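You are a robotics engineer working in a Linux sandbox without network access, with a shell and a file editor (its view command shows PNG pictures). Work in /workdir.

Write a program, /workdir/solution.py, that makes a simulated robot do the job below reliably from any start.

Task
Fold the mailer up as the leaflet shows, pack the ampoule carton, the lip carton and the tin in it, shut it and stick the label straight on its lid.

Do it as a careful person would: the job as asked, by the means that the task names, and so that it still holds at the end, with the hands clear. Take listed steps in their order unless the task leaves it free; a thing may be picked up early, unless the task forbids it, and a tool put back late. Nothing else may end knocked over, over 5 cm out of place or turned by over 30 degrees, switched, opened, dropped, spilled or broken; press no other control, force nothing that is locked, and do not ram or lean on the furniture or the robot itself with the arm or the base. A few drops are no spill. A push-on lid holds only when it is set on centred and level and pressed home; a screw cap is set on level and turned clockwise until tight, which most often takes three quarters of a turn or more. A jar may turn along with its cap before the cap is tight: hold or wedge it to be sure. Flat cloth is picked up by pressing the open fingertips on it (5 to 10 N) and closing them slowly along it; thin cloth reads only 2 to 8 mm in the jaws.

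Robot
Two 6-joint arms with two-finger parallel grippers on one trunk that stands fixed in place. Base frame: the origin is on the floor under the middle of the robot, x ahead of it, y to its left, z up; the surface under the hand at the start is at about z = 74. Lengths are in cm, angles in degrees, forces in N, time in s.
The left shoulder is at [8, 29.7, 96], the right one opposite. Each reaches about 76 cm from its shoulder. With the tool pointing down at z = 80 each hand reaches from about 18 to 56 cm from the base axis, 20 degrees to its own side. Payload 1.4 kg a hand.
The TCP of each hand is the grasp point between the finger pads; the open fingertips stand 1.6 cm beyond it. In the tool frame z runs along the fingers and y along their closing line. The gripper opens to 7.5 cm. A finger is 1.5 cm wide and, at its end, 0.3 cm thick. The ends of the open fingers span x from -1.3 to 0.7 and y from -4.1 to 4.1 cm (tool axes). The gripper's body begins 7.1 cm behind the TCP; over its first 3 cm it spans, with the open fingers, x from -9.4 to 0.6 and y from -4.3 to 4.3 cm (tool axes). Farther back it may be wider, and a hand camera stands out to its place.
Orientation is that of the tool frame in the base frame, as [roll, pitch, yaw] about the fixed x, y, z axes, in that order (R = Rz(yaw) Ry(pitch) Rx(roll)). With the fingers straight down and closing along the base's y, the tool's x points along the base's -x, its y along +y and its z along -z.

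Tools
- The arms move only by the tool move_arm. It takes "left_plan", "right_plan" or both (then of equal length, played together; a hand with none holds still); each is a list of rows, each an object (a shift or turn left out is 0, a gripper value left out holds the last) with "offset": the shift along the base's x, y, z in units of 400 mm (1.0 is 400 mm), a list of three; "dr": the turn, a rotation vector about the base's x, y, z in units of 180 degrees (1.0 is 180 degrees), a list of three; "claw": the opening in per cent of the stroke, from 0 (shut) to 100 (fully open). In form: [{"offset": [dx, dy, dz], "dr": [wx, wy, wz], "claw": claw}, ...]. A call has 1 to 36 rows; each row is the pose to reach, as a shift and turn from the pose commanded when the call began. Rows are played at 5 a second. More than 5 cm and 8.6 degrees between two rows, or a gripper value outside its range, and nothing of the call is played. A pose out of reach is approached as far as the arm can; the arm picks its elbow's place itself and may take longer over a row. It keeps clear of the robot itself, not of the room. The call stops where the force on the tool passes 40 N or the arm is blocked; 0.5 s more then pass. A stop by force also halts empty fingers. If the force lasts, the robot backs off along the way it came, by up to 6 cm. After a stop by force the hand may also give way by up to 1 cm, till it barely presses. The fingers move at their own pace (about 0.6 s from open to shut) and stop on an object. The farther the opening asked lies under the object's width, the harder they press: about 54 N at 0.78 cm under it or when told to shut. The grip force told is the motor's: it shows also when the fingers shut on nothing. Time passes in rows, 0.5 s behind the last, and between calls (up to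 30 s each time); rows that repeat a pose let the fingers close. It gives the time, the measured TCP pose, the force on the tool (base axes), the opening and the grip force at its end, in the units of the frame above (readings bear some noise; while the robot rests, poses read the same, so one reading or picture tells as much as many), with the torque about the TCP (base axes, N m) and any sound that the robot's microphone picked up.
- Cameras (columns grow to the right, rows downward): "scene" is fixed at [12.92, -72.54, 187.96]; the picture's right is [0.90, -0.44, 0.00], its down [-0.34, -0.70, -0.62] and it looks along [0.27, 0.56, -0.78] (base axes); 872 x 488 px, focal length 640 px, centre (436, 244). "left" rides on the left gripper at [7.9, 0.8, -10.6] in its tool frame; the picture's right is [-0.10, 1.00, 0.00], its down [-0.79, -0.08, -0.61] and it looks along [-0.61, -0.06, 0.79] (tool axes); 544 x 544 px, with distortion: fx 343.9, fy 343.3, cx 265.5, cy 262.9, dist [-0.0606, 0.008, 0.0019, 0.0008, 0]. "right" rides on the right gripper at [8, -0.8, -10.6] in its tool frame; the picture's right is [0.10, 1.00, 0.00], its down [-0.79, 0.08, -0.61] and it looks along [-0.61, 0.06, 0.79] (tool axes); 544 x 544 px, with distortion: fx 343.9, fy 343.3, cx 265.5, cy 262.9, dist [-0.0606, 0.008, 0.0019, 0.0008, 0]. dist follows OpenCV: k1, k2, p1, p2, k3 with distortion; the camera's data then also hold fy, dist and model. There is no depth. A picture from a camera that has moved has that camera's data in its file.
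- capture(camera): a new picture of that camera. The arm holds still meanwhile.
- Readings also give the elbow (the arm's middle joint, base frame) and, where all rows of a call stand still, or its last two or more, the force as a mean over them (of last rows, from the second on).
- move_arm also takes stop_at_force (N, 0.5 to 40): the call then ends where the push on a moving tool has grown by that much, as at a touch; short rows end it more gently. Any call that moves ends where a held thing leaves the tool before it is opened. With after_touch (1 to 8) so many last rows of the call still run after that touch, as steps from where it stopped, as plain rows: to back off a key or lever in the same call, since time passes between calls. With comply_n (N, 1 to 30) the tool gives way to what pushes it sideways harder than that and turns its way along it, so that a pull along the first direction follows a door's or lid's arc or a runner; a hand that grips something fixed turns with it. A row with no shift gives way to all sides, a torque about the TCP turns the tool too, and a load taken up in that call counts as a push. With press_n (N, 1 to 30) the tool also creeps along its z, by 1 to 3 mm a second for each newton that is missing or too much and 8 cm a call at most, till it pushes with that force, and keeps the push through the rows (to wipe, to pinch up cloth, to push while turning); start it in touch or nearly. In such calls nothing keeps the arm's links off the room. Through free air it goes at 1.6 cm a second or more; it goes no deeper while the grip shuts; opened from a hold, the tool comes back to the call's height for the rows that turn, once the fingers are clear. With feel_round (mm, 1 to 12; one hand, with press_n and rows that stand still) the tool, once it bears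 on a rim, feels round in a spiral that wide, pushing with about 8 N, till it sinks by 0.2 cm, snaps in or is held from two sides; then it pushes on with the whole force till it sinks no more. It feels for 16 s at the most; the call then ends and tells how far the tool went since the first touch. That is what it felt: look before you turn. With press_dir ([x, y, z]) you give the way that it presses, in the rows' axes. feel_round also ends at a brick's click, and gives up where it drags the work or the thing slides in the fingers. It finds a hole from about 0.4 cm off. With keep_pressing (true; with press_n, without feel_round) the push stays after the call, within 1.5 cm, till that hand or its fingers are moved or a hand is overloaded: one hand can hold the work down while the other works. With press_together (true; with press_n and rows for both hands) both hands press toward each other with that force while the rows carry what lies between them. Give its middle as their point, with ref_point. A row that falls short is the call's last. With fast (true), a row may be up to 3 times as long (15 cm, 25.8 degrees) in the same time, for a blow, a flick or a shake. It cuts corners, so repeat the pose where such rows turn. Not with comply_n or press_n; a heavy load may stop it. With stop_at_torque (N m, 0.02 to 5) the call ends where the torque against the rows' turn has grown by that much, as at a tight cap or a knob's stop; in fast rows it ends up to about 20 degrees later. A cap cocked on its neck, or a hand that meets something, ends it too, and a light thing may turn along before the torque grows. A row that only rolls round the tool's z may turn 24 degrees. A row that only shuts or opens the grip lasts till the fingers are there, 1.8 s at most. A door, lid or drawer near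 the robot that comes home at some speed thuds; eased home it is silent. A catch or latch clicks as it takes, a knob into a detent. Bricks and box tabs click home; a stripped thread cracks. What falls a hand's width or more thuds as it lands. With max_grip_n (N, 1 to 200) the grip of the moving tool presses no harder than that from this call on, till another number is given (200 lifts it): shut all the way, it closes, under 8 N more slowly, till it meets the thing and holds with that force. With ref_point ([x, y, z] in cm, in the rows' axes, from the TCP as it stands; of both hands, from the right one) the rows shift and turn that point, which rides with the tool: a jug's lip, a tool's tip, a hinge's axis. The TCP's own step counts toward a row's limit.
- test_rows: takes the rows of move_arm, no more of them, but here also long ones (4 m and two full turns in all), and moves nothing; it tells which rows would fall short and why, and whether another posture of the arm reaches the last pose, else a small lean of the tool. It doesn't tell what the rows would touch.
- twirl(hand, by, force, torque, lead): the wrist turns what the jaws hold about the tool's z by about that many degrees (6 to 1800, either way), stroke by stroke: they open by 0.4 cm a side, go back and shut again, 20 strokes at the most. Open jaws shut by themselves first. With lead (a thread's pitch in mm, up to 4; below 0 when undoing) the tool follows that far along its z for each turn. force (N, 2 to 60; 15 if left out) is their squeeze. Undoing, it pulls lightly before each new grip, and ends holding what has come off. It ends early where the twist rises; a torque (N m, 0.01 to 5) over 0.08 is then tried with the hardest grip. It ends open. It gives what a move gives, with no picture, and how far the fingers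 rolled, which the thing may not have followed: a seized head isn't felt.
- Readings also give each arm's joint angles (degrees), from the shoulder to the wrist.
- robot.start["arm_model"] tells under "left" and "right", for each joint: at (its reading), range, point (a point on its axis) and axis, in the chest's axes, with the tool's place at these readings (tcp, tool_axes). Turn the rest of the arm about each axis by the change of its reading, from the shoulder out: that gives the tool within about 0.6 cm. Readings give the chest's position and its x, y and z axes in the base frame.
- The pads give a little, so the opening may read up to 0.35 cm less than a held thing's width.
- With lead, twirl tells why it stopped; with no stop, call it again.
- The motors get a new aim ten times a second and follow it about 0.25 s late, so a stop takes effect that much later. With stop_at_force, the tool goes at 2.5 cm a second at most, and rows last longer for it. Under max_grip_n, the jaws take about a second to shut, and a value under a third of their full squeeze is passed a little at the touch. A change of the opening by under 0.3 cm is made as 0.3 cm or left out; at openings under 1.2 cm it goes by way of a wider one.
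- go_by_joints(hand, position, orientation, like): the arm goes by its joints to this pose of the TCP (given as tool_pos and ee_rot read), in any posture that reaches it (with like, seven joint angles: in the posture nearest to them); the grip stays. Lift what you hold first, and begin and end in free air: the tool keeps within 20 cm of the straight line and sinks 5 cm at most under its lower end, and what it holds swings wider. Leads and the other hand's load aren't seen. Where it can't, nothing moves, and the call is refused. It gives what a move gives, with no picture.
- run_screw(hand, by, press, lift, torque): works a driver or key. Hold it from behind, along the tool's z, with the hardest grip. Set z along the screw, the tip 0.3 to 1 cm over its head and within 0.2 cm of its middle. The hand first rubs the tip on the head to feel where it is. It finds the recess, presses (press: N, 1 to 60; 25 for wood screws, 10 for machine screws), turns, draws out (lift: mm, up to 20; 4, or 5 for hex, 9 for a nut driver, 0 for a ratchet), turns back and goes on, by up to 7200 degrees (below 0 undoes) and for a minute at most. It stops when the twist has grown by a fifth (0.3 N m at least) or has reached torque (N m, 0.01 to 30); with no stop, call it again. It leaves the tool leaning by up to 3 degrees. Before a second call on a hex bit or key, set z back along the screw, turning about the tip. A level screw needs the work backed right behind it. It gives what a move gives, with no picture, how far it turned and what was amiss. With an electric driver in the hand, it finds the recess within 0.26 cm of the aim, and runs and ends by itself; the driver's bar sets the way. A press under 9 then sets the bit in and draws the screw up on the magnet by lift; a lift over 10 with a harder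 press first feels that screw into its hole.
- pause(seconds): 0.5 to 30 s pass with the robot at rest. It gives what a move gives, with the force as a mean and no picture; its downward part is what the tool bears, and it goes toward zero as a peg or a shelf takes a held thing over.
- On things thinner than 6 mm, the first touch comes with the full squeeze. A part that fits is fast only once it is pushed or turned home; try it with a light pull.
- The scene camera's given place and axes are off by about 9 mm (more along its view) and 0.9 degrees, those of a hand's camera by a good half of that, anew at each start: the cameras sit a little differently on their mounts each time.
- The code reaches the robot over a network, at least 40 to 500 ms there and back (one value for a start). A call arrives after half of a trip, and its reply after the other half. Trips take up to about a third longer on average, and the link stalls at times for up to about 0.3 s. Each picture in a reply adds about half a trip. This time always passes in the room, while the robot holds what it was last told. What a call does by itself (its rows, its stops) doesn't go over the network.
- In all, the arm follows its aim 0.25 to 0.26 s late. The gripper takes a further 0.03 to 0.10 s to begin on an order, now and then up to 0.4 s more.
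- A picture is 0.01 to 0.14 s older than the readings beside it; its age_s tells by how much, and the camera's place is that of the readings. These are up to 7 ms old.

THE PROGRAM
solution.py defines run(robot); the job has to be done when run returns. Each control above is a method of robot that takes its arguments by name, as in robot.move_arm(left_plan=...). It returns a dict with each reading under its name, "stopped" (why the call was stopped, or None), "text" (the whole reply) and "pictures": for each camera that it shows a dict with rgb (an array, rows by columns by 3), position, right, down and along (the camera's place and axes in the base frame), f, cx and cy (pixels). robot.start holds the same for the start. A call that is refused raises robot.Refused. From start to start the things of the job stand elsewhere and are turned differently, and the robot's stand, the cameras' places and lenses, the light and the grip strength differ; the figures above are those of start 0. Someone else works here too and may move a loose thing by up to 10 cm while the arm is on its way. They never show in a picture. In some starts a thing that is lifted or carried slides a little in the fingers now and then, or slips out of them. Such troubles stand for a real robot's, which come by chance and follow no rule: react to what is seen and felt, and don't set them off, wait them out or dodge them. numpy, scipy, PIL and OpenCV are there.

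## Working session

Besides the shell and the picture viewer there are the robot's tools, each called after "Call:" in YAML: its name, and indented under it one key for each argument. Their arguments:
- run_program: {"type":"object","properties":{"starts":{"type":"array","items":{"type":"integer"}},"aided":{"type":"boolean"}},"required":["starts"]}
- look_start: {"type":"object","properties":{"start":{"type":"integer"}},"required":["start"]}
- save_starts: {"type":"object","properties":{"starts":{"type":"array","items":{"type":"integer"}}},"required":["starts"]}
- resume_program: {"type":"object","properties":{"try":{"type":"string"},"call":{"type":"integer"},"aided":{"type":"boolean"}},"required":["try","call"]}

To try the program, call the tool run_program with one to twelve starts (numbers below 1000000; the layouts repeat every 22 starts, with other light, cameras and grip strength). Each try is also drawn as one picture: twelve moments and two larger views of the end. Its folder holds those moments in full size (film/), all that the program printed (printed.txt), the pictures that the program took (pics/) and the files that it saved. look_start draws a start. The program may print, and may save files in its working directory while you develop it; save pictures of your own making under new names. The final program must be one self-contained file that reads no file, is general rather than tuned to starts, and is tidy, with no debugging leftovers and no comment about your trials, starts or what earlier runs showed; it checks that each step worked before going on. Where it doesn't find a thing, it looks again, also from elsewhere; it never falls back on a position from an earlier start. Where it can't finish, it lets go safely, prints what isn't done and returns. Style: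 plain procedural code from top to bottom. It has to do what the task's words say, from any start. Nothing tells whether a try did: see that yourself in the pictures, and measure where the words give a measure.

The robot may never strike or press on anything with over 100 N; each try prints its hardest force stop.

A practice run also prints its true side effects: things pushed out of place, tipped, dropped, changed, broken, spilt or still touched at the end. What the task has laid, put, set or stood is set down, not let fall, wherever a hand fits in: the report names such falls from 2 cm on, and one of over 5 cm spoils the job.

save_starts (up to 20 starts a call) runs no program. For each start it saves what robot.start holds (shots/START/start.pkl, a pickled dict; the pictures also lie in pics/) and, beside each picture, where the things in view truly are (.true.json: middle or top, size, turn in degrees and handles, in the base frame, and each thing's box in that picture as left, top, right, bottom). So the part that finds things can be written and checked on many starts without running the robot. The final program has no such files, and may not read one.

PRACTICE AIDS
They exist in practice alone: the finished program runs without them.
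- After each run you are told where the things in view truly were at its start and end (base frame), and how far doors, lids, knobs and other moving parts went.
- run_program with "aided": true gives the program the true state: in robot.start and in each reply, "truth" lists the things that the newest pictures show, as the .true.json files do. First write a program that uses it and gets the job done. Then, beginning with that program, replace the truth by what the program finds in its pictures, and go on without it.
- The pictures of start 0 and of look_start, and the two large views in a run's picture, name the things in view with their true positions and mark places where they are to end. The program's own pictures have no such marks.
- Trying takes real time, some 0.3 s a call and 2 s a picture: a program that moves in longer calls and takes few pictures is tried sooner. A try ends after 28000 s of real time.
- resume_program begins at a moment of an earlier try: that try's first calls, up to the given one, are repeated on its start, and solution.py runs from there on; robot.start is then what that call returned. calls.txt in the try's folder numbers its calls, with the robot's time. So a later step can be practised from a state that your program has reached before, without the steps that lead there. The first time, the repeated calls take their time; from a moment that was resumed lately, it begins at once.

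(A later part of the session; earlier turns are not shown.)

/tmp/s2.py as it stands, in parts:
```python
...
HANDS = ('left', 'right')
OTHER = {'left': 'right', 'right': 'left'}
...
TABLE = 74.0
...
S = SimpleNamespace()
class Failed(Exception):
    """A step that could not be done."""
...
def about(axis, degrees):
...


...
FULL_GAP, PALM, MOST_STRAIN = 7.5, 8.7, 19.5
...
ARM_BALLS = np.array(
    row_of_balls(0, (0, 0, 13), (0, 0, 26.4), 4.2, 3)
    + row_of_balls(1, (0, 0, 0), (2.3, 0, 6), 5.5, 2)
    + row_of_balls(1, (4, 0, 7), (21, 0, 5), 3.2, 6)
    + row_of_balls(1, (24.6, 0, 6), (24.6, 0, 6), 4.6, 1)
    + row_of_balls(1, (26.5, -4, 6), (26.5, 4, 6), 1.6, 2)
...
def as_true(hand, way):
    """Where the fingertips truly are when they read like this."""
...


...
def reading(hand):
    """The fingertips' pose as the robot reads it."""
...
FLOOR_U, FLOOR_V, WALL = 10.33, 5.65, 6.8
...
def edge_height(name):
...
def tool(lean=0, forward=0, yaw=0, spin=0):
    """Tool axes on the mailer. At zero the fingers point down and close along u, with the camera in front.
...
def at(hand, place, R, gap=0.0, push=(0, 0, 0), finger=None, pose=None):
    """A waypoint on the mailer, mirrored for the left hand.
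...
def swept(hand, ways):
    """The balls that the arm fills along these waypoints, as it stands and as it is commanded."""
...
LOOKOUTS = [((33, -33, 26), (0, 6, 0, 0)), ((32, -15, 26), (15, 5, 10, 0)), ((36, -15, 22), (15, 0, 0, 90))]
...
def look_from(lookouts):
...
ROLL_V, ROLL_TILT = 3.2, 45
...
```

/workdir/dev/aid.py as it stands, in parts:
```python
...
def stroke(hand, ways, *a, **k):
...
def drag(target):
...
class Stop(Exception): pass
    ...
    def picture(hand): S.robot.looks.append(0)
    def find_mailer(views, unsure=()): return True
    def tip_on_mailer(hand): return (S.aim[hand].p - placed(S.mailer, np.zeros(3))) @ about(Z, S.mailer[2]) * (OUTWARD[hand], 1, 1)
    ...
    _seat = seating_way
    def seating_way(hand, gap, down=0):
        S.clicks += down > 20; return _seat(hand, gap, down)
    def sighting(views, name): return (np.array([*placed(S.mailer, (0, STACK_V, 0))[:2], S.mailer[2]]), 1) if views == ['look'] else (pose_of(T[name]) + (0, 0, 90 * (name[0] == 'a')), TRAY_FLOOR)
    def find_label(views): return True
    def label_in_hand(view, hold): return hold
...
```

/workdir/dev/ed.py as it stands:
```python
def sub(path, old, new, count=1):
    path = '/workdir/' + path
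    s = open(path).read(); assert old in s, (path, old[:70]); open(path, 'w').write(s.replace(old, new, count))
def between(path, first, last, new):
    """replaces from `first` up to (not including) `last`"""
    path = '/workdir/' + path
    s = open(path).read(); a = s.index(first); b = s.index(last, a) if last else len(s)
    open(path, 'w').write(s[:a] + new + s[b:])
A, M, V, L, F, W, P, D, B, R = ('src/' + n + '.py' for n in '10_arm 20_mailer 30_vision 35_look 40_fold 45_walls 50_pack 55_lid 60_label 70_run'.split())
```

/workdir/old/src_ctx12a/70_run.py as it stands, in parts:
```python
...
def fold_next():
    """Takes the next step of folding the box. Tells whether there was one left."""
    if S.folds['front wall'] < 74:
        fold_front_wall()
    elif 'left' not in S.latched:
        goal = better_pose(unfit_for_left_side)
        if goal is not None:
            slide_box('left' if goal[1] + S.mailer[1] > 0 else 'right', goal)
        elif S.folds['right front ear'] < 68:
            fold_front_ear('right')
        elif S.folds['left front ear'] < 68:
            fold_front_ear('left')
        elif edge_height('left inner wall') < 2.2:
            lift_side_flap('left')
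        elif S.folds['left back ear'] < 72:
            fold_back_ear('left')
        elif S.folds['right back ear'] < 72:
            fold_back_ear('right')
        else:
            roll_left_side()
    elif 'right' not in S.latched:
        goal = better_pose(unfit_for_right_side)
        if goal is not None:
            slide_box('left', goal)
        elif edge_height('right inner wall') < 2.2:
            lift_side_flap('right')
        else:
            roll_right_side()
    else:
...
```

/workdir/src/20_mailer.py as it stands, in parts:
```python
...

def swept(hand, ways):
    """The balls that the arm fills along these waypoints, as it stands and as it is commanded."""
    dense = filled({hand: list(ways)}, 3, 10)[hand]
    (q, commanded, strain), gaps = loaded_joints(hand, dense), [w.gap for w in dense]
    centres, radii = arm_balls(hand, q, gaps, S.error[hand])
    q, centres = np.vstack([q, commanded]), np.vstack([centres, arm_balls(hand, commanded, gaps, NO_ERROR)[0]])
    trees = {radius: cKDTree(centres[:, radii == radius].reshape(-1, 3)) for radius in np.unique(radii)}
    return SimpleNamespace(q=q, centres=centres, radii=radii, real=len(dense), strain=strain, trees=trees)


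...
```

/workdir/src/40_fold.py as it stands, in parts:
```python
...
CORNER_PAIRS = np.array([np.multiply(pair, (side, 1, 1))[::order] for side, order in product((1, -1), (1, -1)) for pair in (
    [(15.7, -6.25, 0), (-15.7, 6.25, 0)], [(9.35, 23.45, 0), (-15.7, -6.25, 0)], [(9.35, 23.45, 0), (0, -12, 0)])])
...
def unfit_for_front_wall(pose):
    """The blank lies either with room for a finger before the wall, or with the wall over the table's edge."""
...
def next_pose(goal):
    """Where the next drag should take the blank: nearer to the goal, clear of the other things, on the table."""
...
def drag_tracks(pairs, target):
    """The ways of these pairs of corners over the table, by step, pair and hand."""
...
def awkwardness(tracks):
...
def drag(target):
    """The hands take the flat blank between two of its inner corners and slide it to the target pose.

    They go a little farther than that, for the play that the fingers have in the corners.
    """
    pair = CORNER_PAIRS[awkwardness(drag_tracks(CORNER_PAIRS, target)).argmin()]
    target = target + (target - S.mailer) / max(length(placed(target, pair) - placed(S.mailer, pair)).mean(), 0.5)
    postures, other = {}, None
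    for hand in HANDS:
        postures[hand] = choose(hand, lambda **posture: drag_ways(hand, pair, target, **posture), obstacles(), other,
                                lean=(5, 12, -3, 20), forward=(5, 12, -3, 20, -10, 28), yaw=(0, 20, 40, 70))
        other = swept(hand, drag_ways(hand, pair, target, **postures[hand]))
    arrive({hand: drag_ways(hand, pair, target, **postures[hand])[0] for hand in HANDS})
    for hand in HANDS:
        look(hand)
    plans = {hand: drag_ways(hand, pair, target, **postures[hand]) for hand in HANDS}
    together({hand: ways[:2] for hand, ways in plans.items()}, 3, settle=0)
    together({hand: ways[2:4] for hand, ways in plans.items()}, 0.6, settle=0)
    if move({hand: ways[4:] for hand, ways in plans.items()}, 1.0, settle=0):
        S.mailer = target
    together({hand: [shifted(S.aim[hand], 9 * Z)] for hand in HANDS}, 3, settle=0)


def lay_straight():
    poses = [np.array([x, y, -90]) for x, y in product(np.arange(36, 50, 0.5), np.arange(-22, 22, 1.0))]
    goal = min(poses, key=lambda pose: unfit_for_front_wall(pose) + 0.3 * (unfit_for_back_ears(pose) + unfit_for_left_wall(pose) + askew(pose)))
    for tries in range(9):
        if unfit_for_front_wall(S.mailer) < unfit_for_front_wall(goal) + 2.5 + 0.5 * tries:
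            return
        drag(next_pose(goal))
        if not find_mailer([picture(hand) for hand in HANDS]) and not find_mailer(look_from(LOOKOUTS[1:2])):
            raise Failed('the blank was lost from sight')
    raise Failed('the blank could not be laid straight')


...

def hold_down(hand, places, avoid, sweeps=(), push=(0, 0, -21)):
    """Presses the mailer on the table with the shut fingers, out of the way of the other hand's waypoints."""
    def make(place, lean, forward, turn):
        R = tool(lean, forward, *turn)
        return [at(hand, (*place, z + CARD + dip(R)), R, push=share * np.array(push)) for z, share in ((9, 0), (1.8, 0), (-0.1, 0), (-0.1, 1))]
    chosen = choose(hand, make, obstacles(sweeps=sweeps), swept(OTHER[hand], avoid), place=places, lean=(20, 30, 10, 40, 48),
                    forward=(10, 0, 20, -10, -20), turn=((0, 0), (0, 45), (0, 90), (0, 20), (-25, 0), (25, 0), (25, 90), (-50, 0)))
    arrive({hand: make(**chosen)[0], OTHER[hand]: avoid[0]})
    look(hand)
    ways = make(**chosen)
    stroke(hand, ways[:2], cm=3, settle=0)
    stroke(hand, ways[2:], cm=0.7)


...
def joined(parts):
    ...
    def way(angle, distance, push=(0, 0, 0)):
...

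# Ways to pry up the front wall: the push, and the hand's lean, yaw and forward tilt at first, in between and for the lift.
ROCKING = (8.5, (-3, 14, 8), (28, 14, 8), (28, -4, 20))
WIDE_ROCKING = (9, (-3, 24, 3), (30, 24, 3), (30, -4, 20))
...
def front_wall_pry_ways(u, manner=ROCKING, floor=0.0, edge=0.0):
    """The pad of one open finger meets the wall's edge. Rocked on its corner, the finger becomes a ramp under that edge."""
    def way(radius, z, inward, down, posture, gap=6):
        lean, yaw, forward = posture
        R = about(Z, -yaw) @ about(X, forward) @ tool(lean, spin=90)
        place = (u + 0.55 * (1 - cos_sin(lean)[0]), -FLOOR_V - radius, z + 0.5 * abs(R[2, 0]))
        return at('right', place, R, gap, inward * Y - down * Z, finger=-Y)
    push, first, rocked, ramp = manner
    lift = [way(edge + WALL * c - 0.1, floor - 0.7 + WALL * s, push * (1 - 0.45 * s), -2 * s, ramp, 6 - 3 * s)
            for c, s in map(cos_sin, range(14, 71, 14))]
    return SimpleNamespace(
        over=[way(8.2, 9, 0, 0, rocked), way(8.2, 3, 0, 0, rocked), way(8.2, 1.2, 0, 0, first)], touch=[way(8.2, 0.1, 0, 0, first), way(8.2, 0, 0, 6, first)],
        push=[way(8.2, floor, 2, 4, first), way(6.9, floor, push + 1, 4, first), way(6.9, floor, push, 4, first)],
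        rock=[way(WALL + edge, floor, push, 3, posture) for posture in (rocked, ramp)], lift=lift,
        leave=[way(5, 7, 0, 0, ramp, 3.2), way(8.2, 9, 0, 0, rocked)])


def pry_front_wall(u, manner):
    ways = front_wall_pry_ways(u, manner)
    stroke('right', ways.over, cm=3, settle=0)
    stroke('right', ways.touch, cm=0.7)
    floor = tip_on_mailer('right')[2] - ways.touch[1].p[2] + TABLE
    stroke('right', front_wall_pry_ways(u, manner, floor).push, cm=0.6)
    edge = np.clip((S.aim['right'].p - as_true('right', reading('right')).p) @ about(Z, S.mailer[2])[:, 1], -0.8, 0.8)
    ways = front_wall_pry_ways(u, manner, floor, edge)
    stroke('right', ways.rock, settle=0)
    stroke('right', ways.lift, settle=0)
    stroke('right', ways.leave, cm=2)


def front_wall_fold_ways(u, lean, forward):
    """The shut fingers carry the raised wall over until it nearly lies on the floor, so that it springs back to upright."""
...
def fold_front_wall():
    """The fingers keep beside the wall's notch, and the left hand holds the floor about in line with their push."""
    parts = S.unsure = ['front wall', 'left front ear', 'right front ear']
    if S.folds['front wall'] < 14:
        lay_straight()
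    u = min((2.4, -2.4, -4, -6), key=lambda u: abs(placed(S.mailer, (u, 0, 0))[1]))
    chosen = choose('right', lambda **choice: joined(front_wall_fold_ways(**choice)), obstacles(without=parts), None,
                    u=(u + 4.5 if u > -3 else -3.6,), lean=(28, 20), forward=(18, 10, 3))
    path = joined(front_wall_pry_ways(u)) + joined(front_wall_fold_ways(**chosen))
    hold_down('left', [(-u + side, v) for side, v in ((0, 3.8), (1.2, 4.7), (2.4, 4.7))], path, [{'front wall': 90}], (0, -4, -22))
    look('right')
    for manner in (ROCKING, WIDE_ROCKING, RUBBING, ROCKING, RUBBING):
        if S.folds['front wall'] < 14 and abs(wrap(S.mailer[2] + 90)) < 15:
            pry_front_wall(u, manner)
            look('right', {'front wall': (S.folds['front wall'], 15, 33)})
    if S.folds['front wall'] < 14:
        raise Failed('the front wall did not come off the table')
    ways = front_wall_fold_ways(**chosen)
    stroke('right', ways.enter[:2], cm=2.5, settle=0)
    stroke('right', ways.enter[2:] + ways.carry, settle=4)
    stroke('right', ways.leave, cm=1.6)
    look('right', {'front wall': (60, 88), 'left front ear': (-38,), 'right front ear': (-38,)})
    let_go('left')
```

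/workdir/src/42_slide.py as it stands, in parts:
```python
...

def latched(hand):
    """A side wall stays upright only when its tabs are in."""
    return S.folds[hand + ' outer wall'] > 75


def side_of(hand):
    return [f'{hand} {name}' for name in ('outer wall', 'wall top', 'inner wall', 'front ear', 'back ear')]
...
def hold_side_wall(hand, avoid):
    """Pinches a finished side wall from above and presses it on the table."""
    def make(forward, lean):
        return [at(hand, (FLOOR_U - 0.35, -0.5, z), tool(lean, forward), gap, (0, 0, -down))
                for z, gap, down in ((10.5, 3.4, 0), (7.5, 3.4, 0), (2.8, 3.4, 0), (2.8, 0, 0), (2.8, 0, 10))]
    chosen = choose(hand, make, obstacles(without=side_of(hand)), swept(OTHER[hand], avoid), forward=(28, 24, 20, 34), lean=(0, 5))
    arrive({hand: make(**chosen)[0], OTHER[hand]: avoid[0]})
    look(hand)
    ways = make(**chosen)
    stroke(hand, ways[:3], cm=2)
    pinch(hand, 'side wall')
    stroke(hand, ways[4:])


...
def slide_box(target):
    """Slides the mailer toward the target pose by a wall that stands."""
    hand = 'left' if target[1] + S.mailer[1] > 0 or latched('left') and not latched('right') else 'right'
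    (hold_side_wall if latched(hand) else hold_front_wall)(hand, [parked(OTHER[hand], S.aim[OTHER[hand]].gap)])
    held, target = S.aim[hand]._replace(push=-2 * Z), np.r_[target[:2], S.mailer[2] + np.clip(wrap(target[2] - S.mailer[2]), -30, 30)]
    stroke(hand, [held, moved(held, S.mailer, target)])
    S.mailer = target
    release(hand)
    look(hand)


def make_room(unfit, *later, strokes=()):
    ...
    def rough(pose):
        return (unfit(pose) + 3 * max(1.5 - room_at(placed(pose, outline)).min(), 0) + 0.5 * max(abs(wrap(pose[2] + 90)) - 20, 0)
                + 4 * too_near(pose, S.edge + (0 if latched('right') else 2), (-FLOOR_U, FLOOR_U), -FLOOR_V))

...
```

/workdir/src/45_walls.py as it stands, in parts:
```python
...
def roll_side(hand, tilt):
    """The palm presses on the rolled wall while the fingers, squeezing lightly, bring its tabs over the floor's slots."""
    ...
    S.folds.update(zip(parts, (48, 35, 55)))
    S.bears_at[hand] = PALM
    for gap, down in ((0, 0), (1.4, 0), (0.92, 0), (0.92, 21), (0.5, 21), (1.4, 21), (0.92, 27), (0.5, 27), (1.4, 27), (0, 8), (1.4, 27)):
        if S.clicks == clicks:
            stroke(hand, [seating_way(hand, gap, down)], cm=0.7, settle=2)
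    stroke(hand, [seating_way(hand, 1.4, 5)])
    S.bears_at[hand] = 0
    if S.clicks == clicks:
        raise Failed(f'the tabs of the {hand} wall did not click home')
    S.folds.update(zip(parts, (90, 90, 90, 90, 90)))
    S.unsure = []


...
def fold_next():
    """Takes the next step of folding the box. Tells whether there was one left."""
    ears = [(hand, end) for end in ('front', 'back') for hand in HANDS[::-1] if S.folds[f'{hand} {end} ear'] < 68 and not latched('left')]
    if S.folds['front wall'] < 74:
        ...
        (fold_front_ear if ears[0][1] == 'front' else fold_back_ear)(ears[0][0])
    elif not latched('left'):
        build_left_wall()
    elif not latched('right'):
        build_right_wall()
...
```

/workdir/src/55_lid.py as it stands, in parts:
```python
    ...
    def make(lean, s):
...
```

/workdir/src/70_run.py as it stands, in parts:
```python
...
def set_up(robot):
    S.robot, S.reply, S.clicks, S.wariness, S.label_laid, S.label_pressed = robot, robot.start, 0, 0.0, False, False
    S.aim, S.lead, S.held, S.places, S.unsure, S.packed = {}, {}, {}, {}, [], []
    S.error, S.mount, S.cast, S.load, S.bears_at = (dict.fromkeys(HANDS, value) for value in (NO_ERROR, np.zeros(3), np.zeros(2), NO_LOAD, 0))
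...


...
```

```bash
cd /workdir; cat > /tmp/e1.py <<'EOF'
import sys; sys.path.insert(0,'dev')
from ed import *
SL='src/42_slide.py'
sub(M, '''def swept(hand, ways):
    """The balls that the arm fills along these waypoints, as it stands and as it is commanded."""''', '''def swept(hand, ways, berth=0.0):
    """The balls that the arm fills along these waypoints, as it stands and as it is commanded, with a berth round its wrist."""''')
sub(M, '''    trees = {radius''', '''    radii[:len(ARM_BALLS)] += berth * (ARM_BALLS[:, 0] == 2)
    trees = {radius''')
sub(F, "def hold_down(hand, places, avoid, sweeps=(), push=(0, 0, -21)):", "def hold_down(hand, places, avoid, sweeps=(), push=(0, 0, -21), berth=0.0):")
sub(F, "swept(OTHER[hand], avoid), place=places", "swept(OTHER[hand], avoid, berth), place=places")
sub(F, '''    pair = CORNER_PAIRS[awkwardness(drag_tracks(CORNER_PAIRS, target)).argmin()]
''', '''    pairs = CORNER_PAIRS[(CORNER_PAIRS[..., 0] != 0).all(1) | (edge_height('front wall') < 0.8)]
    pair = pairs[awkwardness(drag_tracks(pairs, target)).argmin()]
''')
sub(F, '''    for tries in range(9):
        if unfit_for_front_wall(S.mailer) < unfit_for_front_wall(goal) + 2.5 + 0.5 * tries:
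            return
        drag(next_pose(goal))
        if not find_mailer([picture(hand) for hand in HANDS]) and not find_mailer(look_from(LOOKOUTS[1:2])):
            raise Failed('the blank was lost from sight')
''', '''    shortfall = np.zeros(3)
    for tries in range(9):
        if unfit_for_front_wall(S.mailer) < unfit_for_front_wall(goal) + 2.5 + 0.5 * tries:
            return
        target = next_pose(goal)
        drag(target + shortfall)
        if not find_mailer([picture(hand) for hand in HANDS]) and not find_mailer(look_from(LOOKOUTS[1:2])):
            raise Failed('the blank was lost from sight')
        shortfall[:2] = np.clip(shortfall + 0.7 * (target - S.mailer), -2.2, 2.2)[:2]
''')
sub(F, '''        rock=[way(WALL + edge, floor, push, 3, posture) for posture in (rocked, ramp)], lift=lift,
''', '''        rock=[way(WALL + edge, floor, push, 3, posture) for posture in (rocked, ramp)],
        under=[way(8.2, 0.9, 0, 0, ramp), way(6.9, 0.8, 2, 0, ramp)], lift=lift,
''')
sub(F, '''    ways = front_wall_pry_ways(u, manner)
    stroke('right', ways.over, cm=3, settle=0)
    stroke('right', ways.touch, cm=0.7)
    floor = tip_on_mailer('right')[2] - ways.touch[1].p[2] + TABLE
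    stroke('right', front_wall_pry_ways(u, manner, floor).push, cm=0.6)
    edge = np.clip((S.aim['right'].p - as_true('right', reading('right')).p) @ about(Z, S.mailer[2])[:, 1], -0.8, 0.8)
    ways = front_wall_pry_ways(u, manner, floor, edge)
    stroke('right', ways.rock, settle=0)
''', '''    ways = front_wall_pry_ways(u, manner)
    if S.folds['front wall'] > 14:
        stroke('right', ways.over[:2] + ways.under, cm=1.8)
    else:
        stroke('right', ways.over, cm=3, settle=0)
        stroke('right', ways.touch, cm=0.7)
        floor = tip_on_mailer('right')[2] - ways.touch[1].p[2] + TABLE
        stroke('right', front_wall_pry_ways(u, manner, floor).push, cm=0.6)
        edge = np.clip((S.aim['right'].p - as_true('right', reading('right')).p) @ about(Z, S.mailer[2])[:, 1], -0.8, 0.8)
        ways = front_wall_pry_ways(u, manner, floor, edge)
        stroke('right', ways.rock, settle=0)
''')
sub(F, '''    if S.folds['front wall'] < 14:
        lay_straight()''', '''    if S.folds['front wall'] < PRIED:
        lay_straight()''')
sub(F, '''    path = joined(front_wall_pry_ways(u)) + joined(front_wall_fold_ways(**chosen))
    hold_down('left', [(-u + side, v) for side, v in ((0, 3.8), (1.2, 4.7), (2.4, 4.7))], path, [{'front wall': 90}], (0, -4, -22))
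''', '''    path = joined(front_wall_pry_ways(u)) + joined(front_wall_pry_ways(u, WIDE_ROCKING)) + joined(front_wall_fold_ways(**chosen))
    hold_down('left', [(-u + side, 3.3) for side in (1.2, 2.4, 3.6)], path, [{'front wall': angle} for angle in (75, 130, 165)],
              (0, -4, -22), berth=1.8)
''')
sub(F, "        if S.folds['front wall'] < 14 and abs", "        if S.folds['front wall'] < PRIED and abs")
sub(F, '''    if S.folds['front wall'] < 14:
        raise Failed('the front wall did not''', '''    if S.folds['front wall'] < PRIED:
        raise Failed('the front wall did not''')
sub(F, '''# Ways to pry up the front wall''', '''# From this angle on the shut fingers can get under the front wall.
PRIED = 26
# Ways to pry up the front wall''')
# walls
sub(SL, '''def latched(hand):
    """A side wall stays upright only when its tabs are in."""
    return S.folds[hand + ' outer wall'] > 75


''', '')
sub(SL, '''    def make(forward, lean):
        return [at(hand, (FLOOR_U - 0.35, -0.5, z), tool(lean, forward), gap''', '''    def make(forward, v):
        return [at(hand, (FLOOR_U - 0.35, v, z), tool(0, forward), gap''')
sub(SL, "forward=(28, 24, 20, 34), lean=(0, 5))", "forward=(28, 24, 20, 34, 15), v=(-0.5, -2))")
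sub(SL, "or latched('left') and not latched('right') else", "or S.latched == {'left'} else")
sub(SL, "if latched(hand) else", "if hand in S.latched else")
sub(SL, "(0 if latched('right') else 2)", "(0 if 'right' in S.latched else 2)")
sub(W, "< 68 and not latched('left')]", "< 68 and not S.latched]")
sub(W, "elif not latched('left'):", "elif 'left' not in S.latched:")
sub(W, "elif not latched('right'):", "elif 'right' not in S.latched:")
sub(W, '''    S.bears_at[hand] = PALM
    for gap, down in ((0, 0), (1.4, 0), (0.92, 0), (0.92, 21), (0.5, 21), (1.4, 21), (0.92, 27), (0.5, 27), (1.4, 27), (0, 8), (1.4, 27)):
        if S.clicks == clicks:
            stroke(hand, [seating_way(hand, gap, down)], cm=0.7, settle=2)
    stroke(hand, [seating_way(hand, 1.4, 5)])
    S.bears_at[hand] = 0
    if S.clicks == clicks:
        raise Failed(f'the tabs of the {hand} wall did not click home')
''', '''    S.bears_at[hand] = PALM
    for gap, squeeze, down, lean in seating_steps():
        if S.clicks == clicks:
            stroke(hand, [seating_way(hand, gap, down, lean)], cm=0.7, settle=2 if gap else 6, max_grip_n=squeeze)
    if S.clicks > clicks:
        S.latched.add(hand)
    stroke(hand, [seating_way(hand, 1.4, 5)], max_grip_n=200)
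    S.bears_at[hand] = 0
    if hand not in S.latched:
        raise Failed(f'the tabs of the {hand} wall did not click home')
''')
sub(W, '''def seating_way(hand, gap, down=0):
    """The fingers lie astride the double wall, so low down that the palm comes onto its top."""
    return at(hand, (FLOOR_U + 0.1 - max(gap, 0.9) / 2, ROLL_V, 1.4 if down else 2), tool(0, ROLL_TILT), gap, (0, 0, -down))
''', '''def seating_way(hand, gap, down=0, lean=0):
    """The fingers lie astride the double wall, so low down that the palm comes onto its top. A lean swings their tips outward."""
    u = FLOOR_U + 0.1 - max(gap, 0.9) / 2 + 0.09 * lean
    return at(hand, (u, ROLL_V, 1.4 if down else 2), tool(-lean, ROLL_TILT), gap, (0, 0, -down))


def seating_steps():
    """Opening, squeeze, push and lean of the tries at seating the tabs: these slide in only while they are held lightly."""
    steps = [(0, 200, 0, 0)]
    for squeeze in (7, 11, 5, 15):
        steps += [(1.5, 200, 6, 0), (0, squeeze, 4, 0), (0, squeeze, 26, 0), (1.4, 200, 27, 0), (0.92, 200, 27, 0), (0.5, 200, 27, 0)]
        if squeeze > 10:
            steps += [(1.5, 200, 6, 6), (1.5, 200, 26, 6), (1.5, 200, 26, 0), (0, 200, 0, 0), (1.4, 200, 0, 0), (0.92, 200, 0, 0), (0.92, 200, 24, 0)]
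    return steps
''')
sub(R, "    S.aim, S.lead, S.held, S.places, S.unsure, S.packed = {}, {}, {}, {}, [], []", "    S.aim, S.lead, S.held, S.places, S.unsure, S.packed, S.latched = {}, {}, {}, {}, [], [], set()")
sub('dev/aid.py', '''    def seating_way(hand, gap, down=0):
        S.clicks += down > 20; return _seat(hand, gap, down)''', '''    def seating_way(hand, gap, down=0, lean=0):
        S.clicks += down > 20; return _seat(hand, gap, down, lean)''')
EOF
python3 /tmp/e1.py; grep -n "latched" src/*.py dev/*.py | cut -c1-140; grep -E 'roll_side' runs/078_start8/log.txt | sed -n 1,22p | cut -c1-200; cat src/55_lid.py
```

```text
src/42_slide.py:58:    hand = 'left' if target[1] + S.mailer[1] > 0 or S.latched == {'left'} else 'right'
src/42_slide.py:59:    (hold_side_wall if hand in S.latched else hold_front_wall)(hand, [parked(OTHER[hand], S.aim[OTHER[hand]].gap)])
src/42_slide.py:78:                + 4 * too_near(pose, S.edge + (0 if 'right' in S.latched else 2), (-FLOOR_U, FLOOR_U), -FLOOR_V))
src/45_walls.py:110:        S.latched.add(hand)
src/45_walls.py:113:    if hand not in S.latched:
src/45_walls.py:152:    ears = [(hand, end) for end in ('front', 'back') for hand in HANDS[::-1] if S.folds[f'{hand} {end} ear'] < 68 and no
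src/45_walls.py:157:    elif 'left' not in S.latched:
src/45_walls.py:159:    elif 'right' not in S.latched:
src/70_run.py:7:    S.aim, S.lead, S.held, S.places, S.unsure, S.packed, S.latched = {}, {}, {}, {}, [], [], set()
#370 roll_side l tip 23.1 3.2 0.8 err 0.8 -0.0 0.2 F 5 3 -2 g0.0 | 36.9,-0.3,-100 t0 bw:88 liw:11 lwT:12 rbe:89 rfe:92
#371 roll_side l tip 9.5 4.7 3.9 err -0.2 1.5 1.9 F -1 2 1 g1.63 | 36.9,-0.4,-101 t0 lbe:92 lfe:91 liw:86 low:90 lwT:81 rbe:89 rfe:92
#372 roll_side l tip 9.8 4.7 3.9 err -0.2 1.5 1.9 F -3 5 0 g0.86 | 36.9,-0.5,-101 t0 lbe:90 lfe:90 liw:109 low:90 lwT:71 rbe:89 rfe:92
#373 roll_side l tip 9.5 4.4 3.8 err -0.2 1.2 1.8 F 2 -0 2 g1.41 | 36.9,-0.5,-100 t0 lbe:90 lfe:90 liw:100 low:89 lwT:72 rbe:89 rfe:92
#374 roll_side l tip 9.8 4.5 3.8 err -0.2 1.3 1.8 F -2 3 -0 g0.86 | 36.9,-0.5,-100 t0 lbe:90 lfe:90 liw:110 low:90 lwT:70 rbe:89 rfe:92
#375 roll_side l tip 10.1 3.8 2.8 err 0.2 0.6 1.4 F 3 -7 30 g0.86 | 36.9,-0.5,-101 t0 lbe:90 lfe:90 liw:110 low:90 lwT:70 rbe:89 rfe:92
#376 roll_side l tip 10.1 4.0 2.9 err 0.1 0.8 1.5 F 2 -8 30 g0.86 | 36.9,-0.5,-101 t0 lbe:90 lfe:90 liw:110 low:90 lwT:70 rbe:89 rfe:92
#378 roll_side l tip 9.8 3.1 1.2 err 0.1 -0.1 -0.2 F 3 -7 29 g1.38 | 36.8,-0.3,-102 t0 lbe:92 lfe:90 liw:105 low:90 lwT:70 rbe:88 rfe:92
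#379 roll_side l tip 10.2 2.9 1.0 err 0.2 -0.3 -0.4 F 3 -6 34 g1.18 | 36.8,-0.3,-102 t0 lbe:91 lfe:92 liw:108 low:90 lwT:69 rbe:88 rfe:92
#380 roll_side l tip 10.3 2.9 1.0 err 0.3 -0.3 -0.4 F 2 -5 32 g0.86 | 36.8,-0.3,-102 t0 lbe:90 lfe:90 liw:110 low:90 lwT:70 rbe:88 rfe:92
#381 roll_side l tip 9.9 2.9 1.0 err 0.2 -0.3 -0.4 F 3 -6 34 g1.28 | 36.8,-0.3,-102 t0 lbe:90 lfe:90 liw:109 low:90 lwT:70 rbe:88 rfe:92
#382 roll_side l tip 10.0 3.7 1.8 err 0.0 0.5 0.4 F 1 -3 11 g0.86 | 36.8,-0.3,-102 t0 lbe:90 lfe:90 liw:110 low:90 lwT:70 rbe:88 rfe:92
#383 roll_side l tip 9.9 2.9 1.0 err 0.2 -0.3 -0.4 F 3 -6 35 g1.44 | 36.9,-0.3,-102 t0 lbe:90 lfe:90 liw:109 low:90 lwT:70 rbe:88 rfe:92
#384 roll_side l tip 9.6 3.7 1.9 err -0.1 0.5 0.5 F -0 1 6 g1.41 | 36.9,-0.3,-102 t0 lbe:90 lfe:90 liw:109 low:90 lwT:70 rbe:88 rfe:92


# ---------------------------------------------------------------- the lid

LID = TUCK_V - LID_V
LID_PARTS = ['lid', 'tuck flap', 'left wing', 'right wing']


def lid_lean():
    """By how many degrees the lid leans forward from upright."""
    return S.folds['back wall'] + S.folds['lid'] - 90


def on_lid(hand, angle, place, R, gap=0.0, down=0.0, finger=None):
    """A waypoint that is given for the upright lid, from its hinge, and has turned forward with it by this angle."""
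    turn = about(X, angle)
    return at(hand, lid_hinge() + turn @ place, turn @ R, gap, (0, 0, -down), finger)


def lid_hinge():
    return np.array([0, FLOOR_V + WALL * cos_sin(np.clip(S.folds['back wall'], 86, 91))[0], WALL + CARD / 2])


def hold_lid(hand, avoid):
    """Takes the standing lid from the side, across its flat wing, and sets it upright."""
    def make(lean, s):
        R = tool(lean, spin=90)
        return [on_lid(hand, angle, (7.6, 0, s) - back * R[:, 2], R, gap)
                for angle, back, gap in ((lid_lean(), 9.5, 4.5), (lid_lean(), 0, 4.5), (0, 0, 0))]
    cloud = obstacles(without=['lid', hand + ' wing'], sweeps=[{'tuck flap': angle} for angle in (65, 95, 125)])
    chosen = choose(hand, make, cloud, swept(OTHER[hand], avoid), lean=(62, 66, 58), s=(4.6, 5.2))
    arrive({hand: make(**chosen)[0], OTHER[hand]: avoid[0]})
    look(hand)
    ways = make(**chosen)
    stroke(hand, ways[:2], cm=2.5)
    pinch(hand, 'lid')
    stroke(hand, ways[2:])
    S.folds['lid'] -= lid_lean()


def lid_flap_ways(hand, name, lean, along, end=128):
    """The tuck flap is creased only so far that it still springs against the front wall, which keeps the lid shut."""
    if name == 'tuck flap':
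        return pinch_fold_ways(hand, lid_hinge() + (along, 0, LID), Z, -Y, tool(lean, spin=90), 5.1, S.folds[name], end)
    return pinch_fold_ways(hand, lid_hinge() + (WING_U + 0.2, 0, along), X, -Y, tool(lean, spin=90), 3.7, S.folds[name], depth=2)


def plan_lid_flap(hand, name):
    choices = dict(lean=(52, 60, 45), along=(1, 3)) if name == 'tuck flap' else dict(lean=(60, 64, 57), along=(4.6, 5.2))
    cloud = obstacles(without=[name, 'lid', hand + ' wing'])
    return choose(hand, lambda **choice: joined(lid_flap_ways(hand, name, **choice)), cloud, None, **choices)


def fold_lid_flap(hand, name, pressed=0.0, **options):
    """Gives back the waypoints that let the flap go."""
    chosen = plan_lid_flap(hand, name)
    travel(hand, lid_flap_ways(hand, name, **chosen).enter[0])
    look(hand)
    ways = lid_flap_ways(hand, name, **chosen, **options)
    pinch_fold(hand, ways, pressed)
    if pressed and not 0.36 < reading(hand).gap < 1.2:
        raise Failed(f'the {name} did not fold over')
    return ways.leave


def fold_lid_flaps():
    """The right hand keeps hold of its wing, so as to steady the lid. Gives back the waypoints that let it go."""
    hold_lid('left', joined(lid_flap_ways('right', 'tuck flap', **plan_lid_flap('right', 'tuck flap'))))
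    for end in (128, 134, 140):
        if S.folds['tuck flap'] < 54:
            stroke('right', fold_lid_flap('right', 'tuck flap', end=end))
            look('right', {'tuck flap': (62, 0, 30)})
    if S.folds['tuck flap'] < 48:
        raise Failed('the tuck flap did not take its crease')
    leave = fold_lid_flap('right', 'right wing', 0.4)
    S.folds['right wing'] = 172
    grip('left', 3.5)
    stroke('left', [shifted(S.aim['left'], -9.5 * S.aim['left'].R[:, 2])], cm=2.5, settle=0)
    stroke('left', fold_lid_flap('left', 'left wing', 0.8), max_grip_n=200)
    look('left', {'left wing': (95, 20, 60)})
    return leave


def shutting_ways(hand, lean, u):
    """The open fingers sit over the lid's front corner and carry it down; one then presses the lid home."""
    def astride(angle, deep, force=0.0, behind=0.0):
        R = about(X, -min(angle + 8, 28)) @ tool(np.interp(angle, (0, 30), (lean, 20)), spin=90)
        gap = 3.9 / abs(R[1, 1])
        down = deep + gap * abs(R[2, 1]) - 0.5 * abs(R[2, 0])
        return on_lid(hand, angle, (u, CARD / 2 + behind, LID - down), R, gap + 0.3 * behind, force, Y)

    def on_top(angle, force, up=0.0):
        return on_lid(hand, angle, (u, CARD / 2 + 0.2 + up, 7.4), about(X, -7 - angle) @ tool(20, spin=90), 4.4, force, Y)
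    first = np.clip(lid_lean(), 0, 52)
    return SimpleNamespace(
        over=[astride(first, -5, 0, 1.3), astride(first, -2, 0, 1.3), astride(first, -0.5, 3, 1.3)],
        enter=[astride(first, 0.7, 6, 0.7), astride(first, 1.7, 7)],
        carry=[astride(angle, np.interp(angle, (58, 68), (1.8, 1)), np.interp(angle, (15, 35), (6, 3.5)))
               for angle in (5, 15, 25, 35, 45, 52, 58, 63, 68) if angle > first],
        press=[on_top(70, 7), on_top(76, 8), on_top(83, 8), on_top(90, 10), on_top(90, 16)],
        leave=[on_top(90, 6), on_top(90, 0), on_top(90, 0, 1.5), on_top(90, 0, 8)])


def shut_lid(leave):
    chosen = choose('left', lambda **choice: joined(shutting_ways('left', **choice)),
                    obstacles(without=[*LID_PARTS, 'front wall']), None, lean=(35, 25, 45), u=(2, 4))
    travel('left', shutting_ways('left', **chosen).over[0])
    look('left')
    ways = shutting_ways('left', **chosen)
    stroke('left', ways.over + ways.enter, cm=0.8)
    if leave:
        stroke('right', leave, max_grip_n=200)
        S.folds['right wing'] = 98
    S.unsure = ['lid']
    stroke('left', ways.carry + ways.press, cm=0.8, degrees=4, settle=4)
    stroke('left', ways.leave)
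    S.folds.update({'lid': 91, 'tuck flap': 90})
    look('left', {'lid': (91, 70, 45)})


def shut_next():
    """Folds the lid's flaps if they need it, and shuts the lid. Tells whether that was still to do."""
    flaps_folded = S.folds['tuck flap'] > 42 and min(S.folds['left wing'], S.folds['right wing']) > 72
    if flaps_folded and lid_lean() > 78:
        return False
    make_room(unfit_for_lid)
    S.unsure = LID_PARTS if lid_lean() < 45 else ['lid']
    shut_lid([] if flaps_folded else fold_lid_flaps())
    return True
```

```bash
cd /workdir; grep -hE 'BAD' runs/078_start{12,14,15,6,11,7}/log.txt | cut -c1-150; grep -n "stray\|share" src/30_vision.py; grep -E 'sight|PRINT|lay_good|take_good' runs/078_start14/log.txt | cut -c1-190 | sed -n 1,60p | grep -E 'sight|PRINT'; cat src/60_label.py
```

```text
   fit l BAD sh 0.41 st 0.34 n278 cam 0.0 0.1 M 40.0 -6.6 -92 (d -0.2 0.3 0.3)
   fit l BAD sh 0.43 st 0.29 n291 cam 0.0 0.1 M 40.3 -4.4 -89 (d -0.2 0.3 -0.1)
   fit l BAD sh 0.07 st 0.03 n117 cam 0.0 0.0 M 39.9 3.3 -87 (d 0.8 0.6 3.4)
   fit l BAD sh 0.01 st 0.00 n87 cam 0.0 0.0 M 39.6 3.1 -88 (d 0.5 0.4 2.3)
   fit l BAD sh 0.09 st 0.03 n133 cam 0.0 0.0 M 39.8 3.2 -87 (d 0.7 0.5 3.3)
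   fit l BAD sh 0.15 st 0.03 n116 cam 0.0 0.0 M 39.8 3.2 -87 (d 0.7 0.5 3.1)
   fit r BAD sh 0.31 st 0.71 n204 cam 0.0 0.1 M 40.0 10.4 -88 (d 0.0 -0.5 -0.4)
   fit r BAD sh 0.00 st 1.00 n166 cam 0.0 0.0 M 36.4 12.0 -89 (d -0.1 -0.2 0.4)
   fit l BAD sh 0.41 st 0.27 n369 cam 0.0 0.1 M 38.8 -3.9 -92 (d -0.3 -0.3 -0.7)
   fit l BAD sh 0.00 st 0.00 n132 cam 0.0 0.0 M 37.9 0.6 -90 (d 0.1 -0.3 0.3)
233:def stray_share(view, state):
234:    """The card that is seen outside the model and the table that is seen inside it, as a share of the card seen."""
249:    share, stray = weights.sum() / max(len(weights), 60), stray_share(view, state)
250:    return SimpleNamespace(state=state, doubt=np.linalg.inv(information), share=share, stray=stray, merit=share - stray)
   sight ampoule carton 6 (array([ 49.29,  23.02, 182.2 ]), 0.4) (array([ 49.5,  23.5, -88. ]), 75.2) in -16.0
   sight ampoule carton 1 (array([49.34, 22.8 ,  1.92]), 0.4) (array([ 49.5,  23.5, -88. ]), 75.2) in -18.9
   sight ampoule carton 1 (array([39.79, -1.42, 95.43]), 0.3) (array([  39.8,   -0.5, -174. ]), 75.1) in 1.3
   sight lip carton 6 (array([ 31.21,  22.58, -88.87]), 0.4) (array([ 31.5,  23.5, -88. ]), 75.2) in -20.4
   sight lip carton 1 (array([31.24, 22.58, 91.88]), 0.4) (array([ 31.5,  23.5, -88. ]), 75.2) in -20.4
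   sight lip carton 1 None (array([ 39.1,  -0.3, -88. ]), 76.7) 
PRINT Trying again, as the lip carton is not seen to lie well in the box.
   sight lip carton 6 (array([38.82, -1.33, 93.19]), 1.9000000000000001) (array([ 39.1,  -0.3, -88. ]), 76.7) in 2.6
   sight tin 6 (array([38.53, 22.52, -3.43]), 0.4) (array([ 38.8,  23.5, -90. ]), 75.2) in -18.4
   sight tin 1 (array([38.82, 23.01, 85.03]), 0.4) (array([ 38.8,  23.5, -90. ]), 75.2) in -18.9
   sight tin 1 (array([38.72, -1.71, 90.78]), 3.5) (array([ 38.7,  -0.9, -85. ]), 78.3) in 1.8


# ---------------------------------------------------------------- the label

LABEL_U, LID_TOP = 2.1, WALL + CARD
# How the right hand holds the label by its faces: its yaw and spin, and the fingertips' place on the label.
Hold = namedtuple('Hold', 'yaw spin u v')


def at_label(pose, height, hold, tilt, gap, ahead=0.0, back=0.0):
    R = about(X, -tilt) @ tool(0, 90, -hold.yaw, hold.spin)
    level = R[:, 2] * (1, 1, 0)
    return at('right', (hold.u, hold.v + ahead, height) - back * level / length(level), R, gap, pose=pose)


def label_taking_ways(hold, tilt):
    return [at_label(S.places['label'], FEEDER_TOP + up, hold, tilt, gap, back=back)
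            for gap, back, up in ((4, 4, 0.5), (4, 0, 0.3), (0, 0, 0.3), (0, 0, 6))]


def label_place():
    return np.array([*placed(S.mailer, (LABEL_U, 0, 0))[:2], S.mailer[2]])


def label_laying_ways(hold, tilt):
    """The label's far edge meets the lid first, and the fingers come down in an arc about it."""
    def way(angle, gap=0.0, back=0.0, up=0.0):
        c, s = np.multiply(cos_sin(angle), LABEL_HALF[1] - hold.v)
        return at_label(label_place(), LID_TOP + s + up, hold, tilt, gap, LABEL_HALF[1] - hold.v - c, back)
    return SimpleNamespace(over=[way(tilt + 5, up=3), way(tilt + 5, up=1.3)], down=[way(angle) for angle in np.linspace(tilt + 5, 7, 6)],
                           leave=[way(7, 1), way(7, 1, 3), way(7, 1, 3, 6)])


def plan_label_laying(hold):
    cloud = obstacles(without=['lid', 'label'])
    return min((trouble('right', joined(label_laying_ways(hold, tilt)), cloud, None) + 0.08 * tilt, tilt) for tilt in (30, 40, 50))


def take_label():
    """Looks at the label from close by, pinches the end that stands out from the feeder and peels it off."""
    for _ in range(3):
        before = S.places['label']
        chosen = choose('right', lambda forward, back: [at('right', (0, -back, 17), tool(0, forward), FULL_GAP, pose=(*before[:2], -90))],
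                        obstacles(), None, forward=(0, 10, 20), back=(6, 9))
        arrive({'right': at('right', (0, -chosen['back'], 17), tool(0, chosen['forward']), FULL_GAP, pose=(*before[:2], -90)),
                'left': parked('left', 0)})
        if not find_label([picture('right')]):
            raise Failed('the label is no longer where it was')
        if length(S.places['label'][:2] - before[:2]) < 3:
            break
    cloud, options = obstacles(without=['label', 'feeder']), []
    for yaw, spin in product((0, 20, -20, 40, -40), (90, -90)):
        hold = Hold(yaw, spin, 1.7 * cos_sin(yaw)[1], 1.3 - LABEL_HALF[1])
        cost, tilt = min((trouble('right', label_taking_ways(hold, tilt), cloud, None) + 0.15 * max(tilt, 22), tilt) for tilt in (15, 22, 30, 40))
        options.append((cost + plan_label_laying(hold)[0] + 0.03 * abs(yaw), hold, tilt))
    _, hold, tilt = min(options)
    ways = label_taking_ways(hold, tilt)
    travel('right', ways[0])
    stroke('right', ways[1:2])
    stroke('right', ways[2:3], settle=3, max_grip_n=200)
    S.held['right'], S.load['right'] = hold, np.array([(-1.5, 0, 4, 2), (1.5, 0, 4, 2)])
    stroke('right', ways[3:], carrying=True)


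def label_in_hand(view, hold):
    """The hold that a picture of the label in the right hand shows, or None. The label droops a little."""
    tips, spread = as_true('right', reading('right')), np.array([6, 0.6, 0.6, 5])

    def corners(change):
        yaw, u, v, droop = change + (hold.yaw, hold.u, hold.v, 5)
        return tips.p + (LABEL_CORNERS - (u, v, 0)) @ (tips.R @ tool(0, 90, -yaw, hold.spin).T @ about(X, -droop)).T

    def misses(change, pixels):
        return misses_of(view, corners(change), pixels)
    for patch in patches(view.colours['white'], 600, 4):
        pixels = own_outline(view, patch)
        pixels = pixels[misses(np.zeros(4), pixels) < 60]
        if len(pixels) > 80:
            change = least_squares(lambda change: np.r_[misses(change, pixels), 4 * change / spread], np.zeros(4),
                                   x_scale=spread, loss='soft_l1').x
            if (abs(misses(change, pixels)) < 4).mean() > 0.6:
                return Hold(hold.yaw + change[0], hold.spin, hold.u + change[1], hold.v + change[2])
    return None


def on_label(u, v, R, up=0.0, force=0.0, gap=0.0):
    return at('left', (-u, v, LID_TOP + dip(R) + up), R, gap, (0, 0, -force), pose=label_place())


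def lay_label():
    """The left hand looks how the label sits in the right one, and pins its far end while the right hand draws out."""
    tilt = plan_label_laying(S.held['right'])[1]
    ways = label_laying_ways(S.held['right'], tilt)

    def watching(lean, u, v):
        return [on_label(u, v, tool(lean, 0, 0, 90), 12, gap=FULL_GAP)]

    def pinning(lean, yaw):
        R = tool(lean, 0, yaw, 90)
        return [on_label(-5, 2.5, R, 7), on_label(0, 2.5, R, 2.5), on_label(0, 2.5, R, 0.5), on_label(0, 2.5, R, 0, 6)]
    travel('right', ways.over[0], carrying=True)
    travel('left', watching(**choose('left', watching, obstacles(), standing('right'), lean=(10, 20, 30), u=(-3, -6), v=(3, 5)))[0])
    S.load['right'] = NO_LOAD
    hold = label_in_hand(look('left'), S.held['right'])
    if hold is None:
        if find_label(look_from(LOOKOUTS[:1])):
            forget_load('right')
            raise Failed('the label stayed on the feeder')
        travel('right', ways.over[0])
    else:
        ways = label_laying_ways(hold, tilt)
    stroke('right', ways.over, carrying=True)
    chosen = choose('left', pinning, obstacles(without=['lid']), swept('right', ways.down + ways.leave), lean=(25, 35, 45, 55), yaw=(0, -15, -30))
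    travel('left', pinning(**chosen)[0])
    stroke('right', ways.down, cm=0.6)
    stroke('left', pinning(**chosen)[1:])
    forget_load('right')
    S.label_laid = True
    stroke('right', ways.leave, cm=0.6)
    stroke('left', pinning(**chosen)[2:0:-1])


def press_label():
    """Dabs the label down all over, and looks whether it lies straight in its place."""
    park('right')
    dabs = ((0.8, 0), (0.1, 0), (0, 7), (0, 7), (0.1, 0), (0.8, 0))
    R = choose('left', lambda R: [on_label(u, v, R, 0, 7) for u, v in product((-2, 2), (-3.3, 3.3))], obstacles(without=['lid']), None,
               R=[tool(lean, 0, 0, 90) for lean in (25, 35, 15)])['R']
    travel('left', on_label(0, 3.3, R, 2.5))
    stroke('left', [on_label(u, v, R, *dab) for u, v in product((0, -2, 2), np.linspace(3.3, -3.3, 6)) for dab in dabs])
    let_go('left')
    travel('left', on_label(-4, 0, tool(10, 0, 0, 90), 12, gap=FULL_GAP))
    view = look('left', {'lid': (91, 70)})
    fits = [fitted_body(view, LABEL_CORNERS + LID_TOP * Z, patch) for patch in patches(view.colours['white'], 600, 4)]
    pose, share = max([(None, 0), *fits], key=lambda pair: pair[1])
    if share < 0.3 or length(pose[:2] - label_place()[:2]) > 2 or abs(wrap(pose[2] - S.mailer[2], 180)) > 6:
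        print('The label is not seen to lie straight in its place.')
    S.label_pressed = True


def label_next():
    """Takes the next step with the label. Tells whether there was one left."""
    if S.label_pressed:
        return False
    if S.label_laid:
        press_label()
    elif S.held:
        lay_label()
    else:
        take_label()
    return True
```

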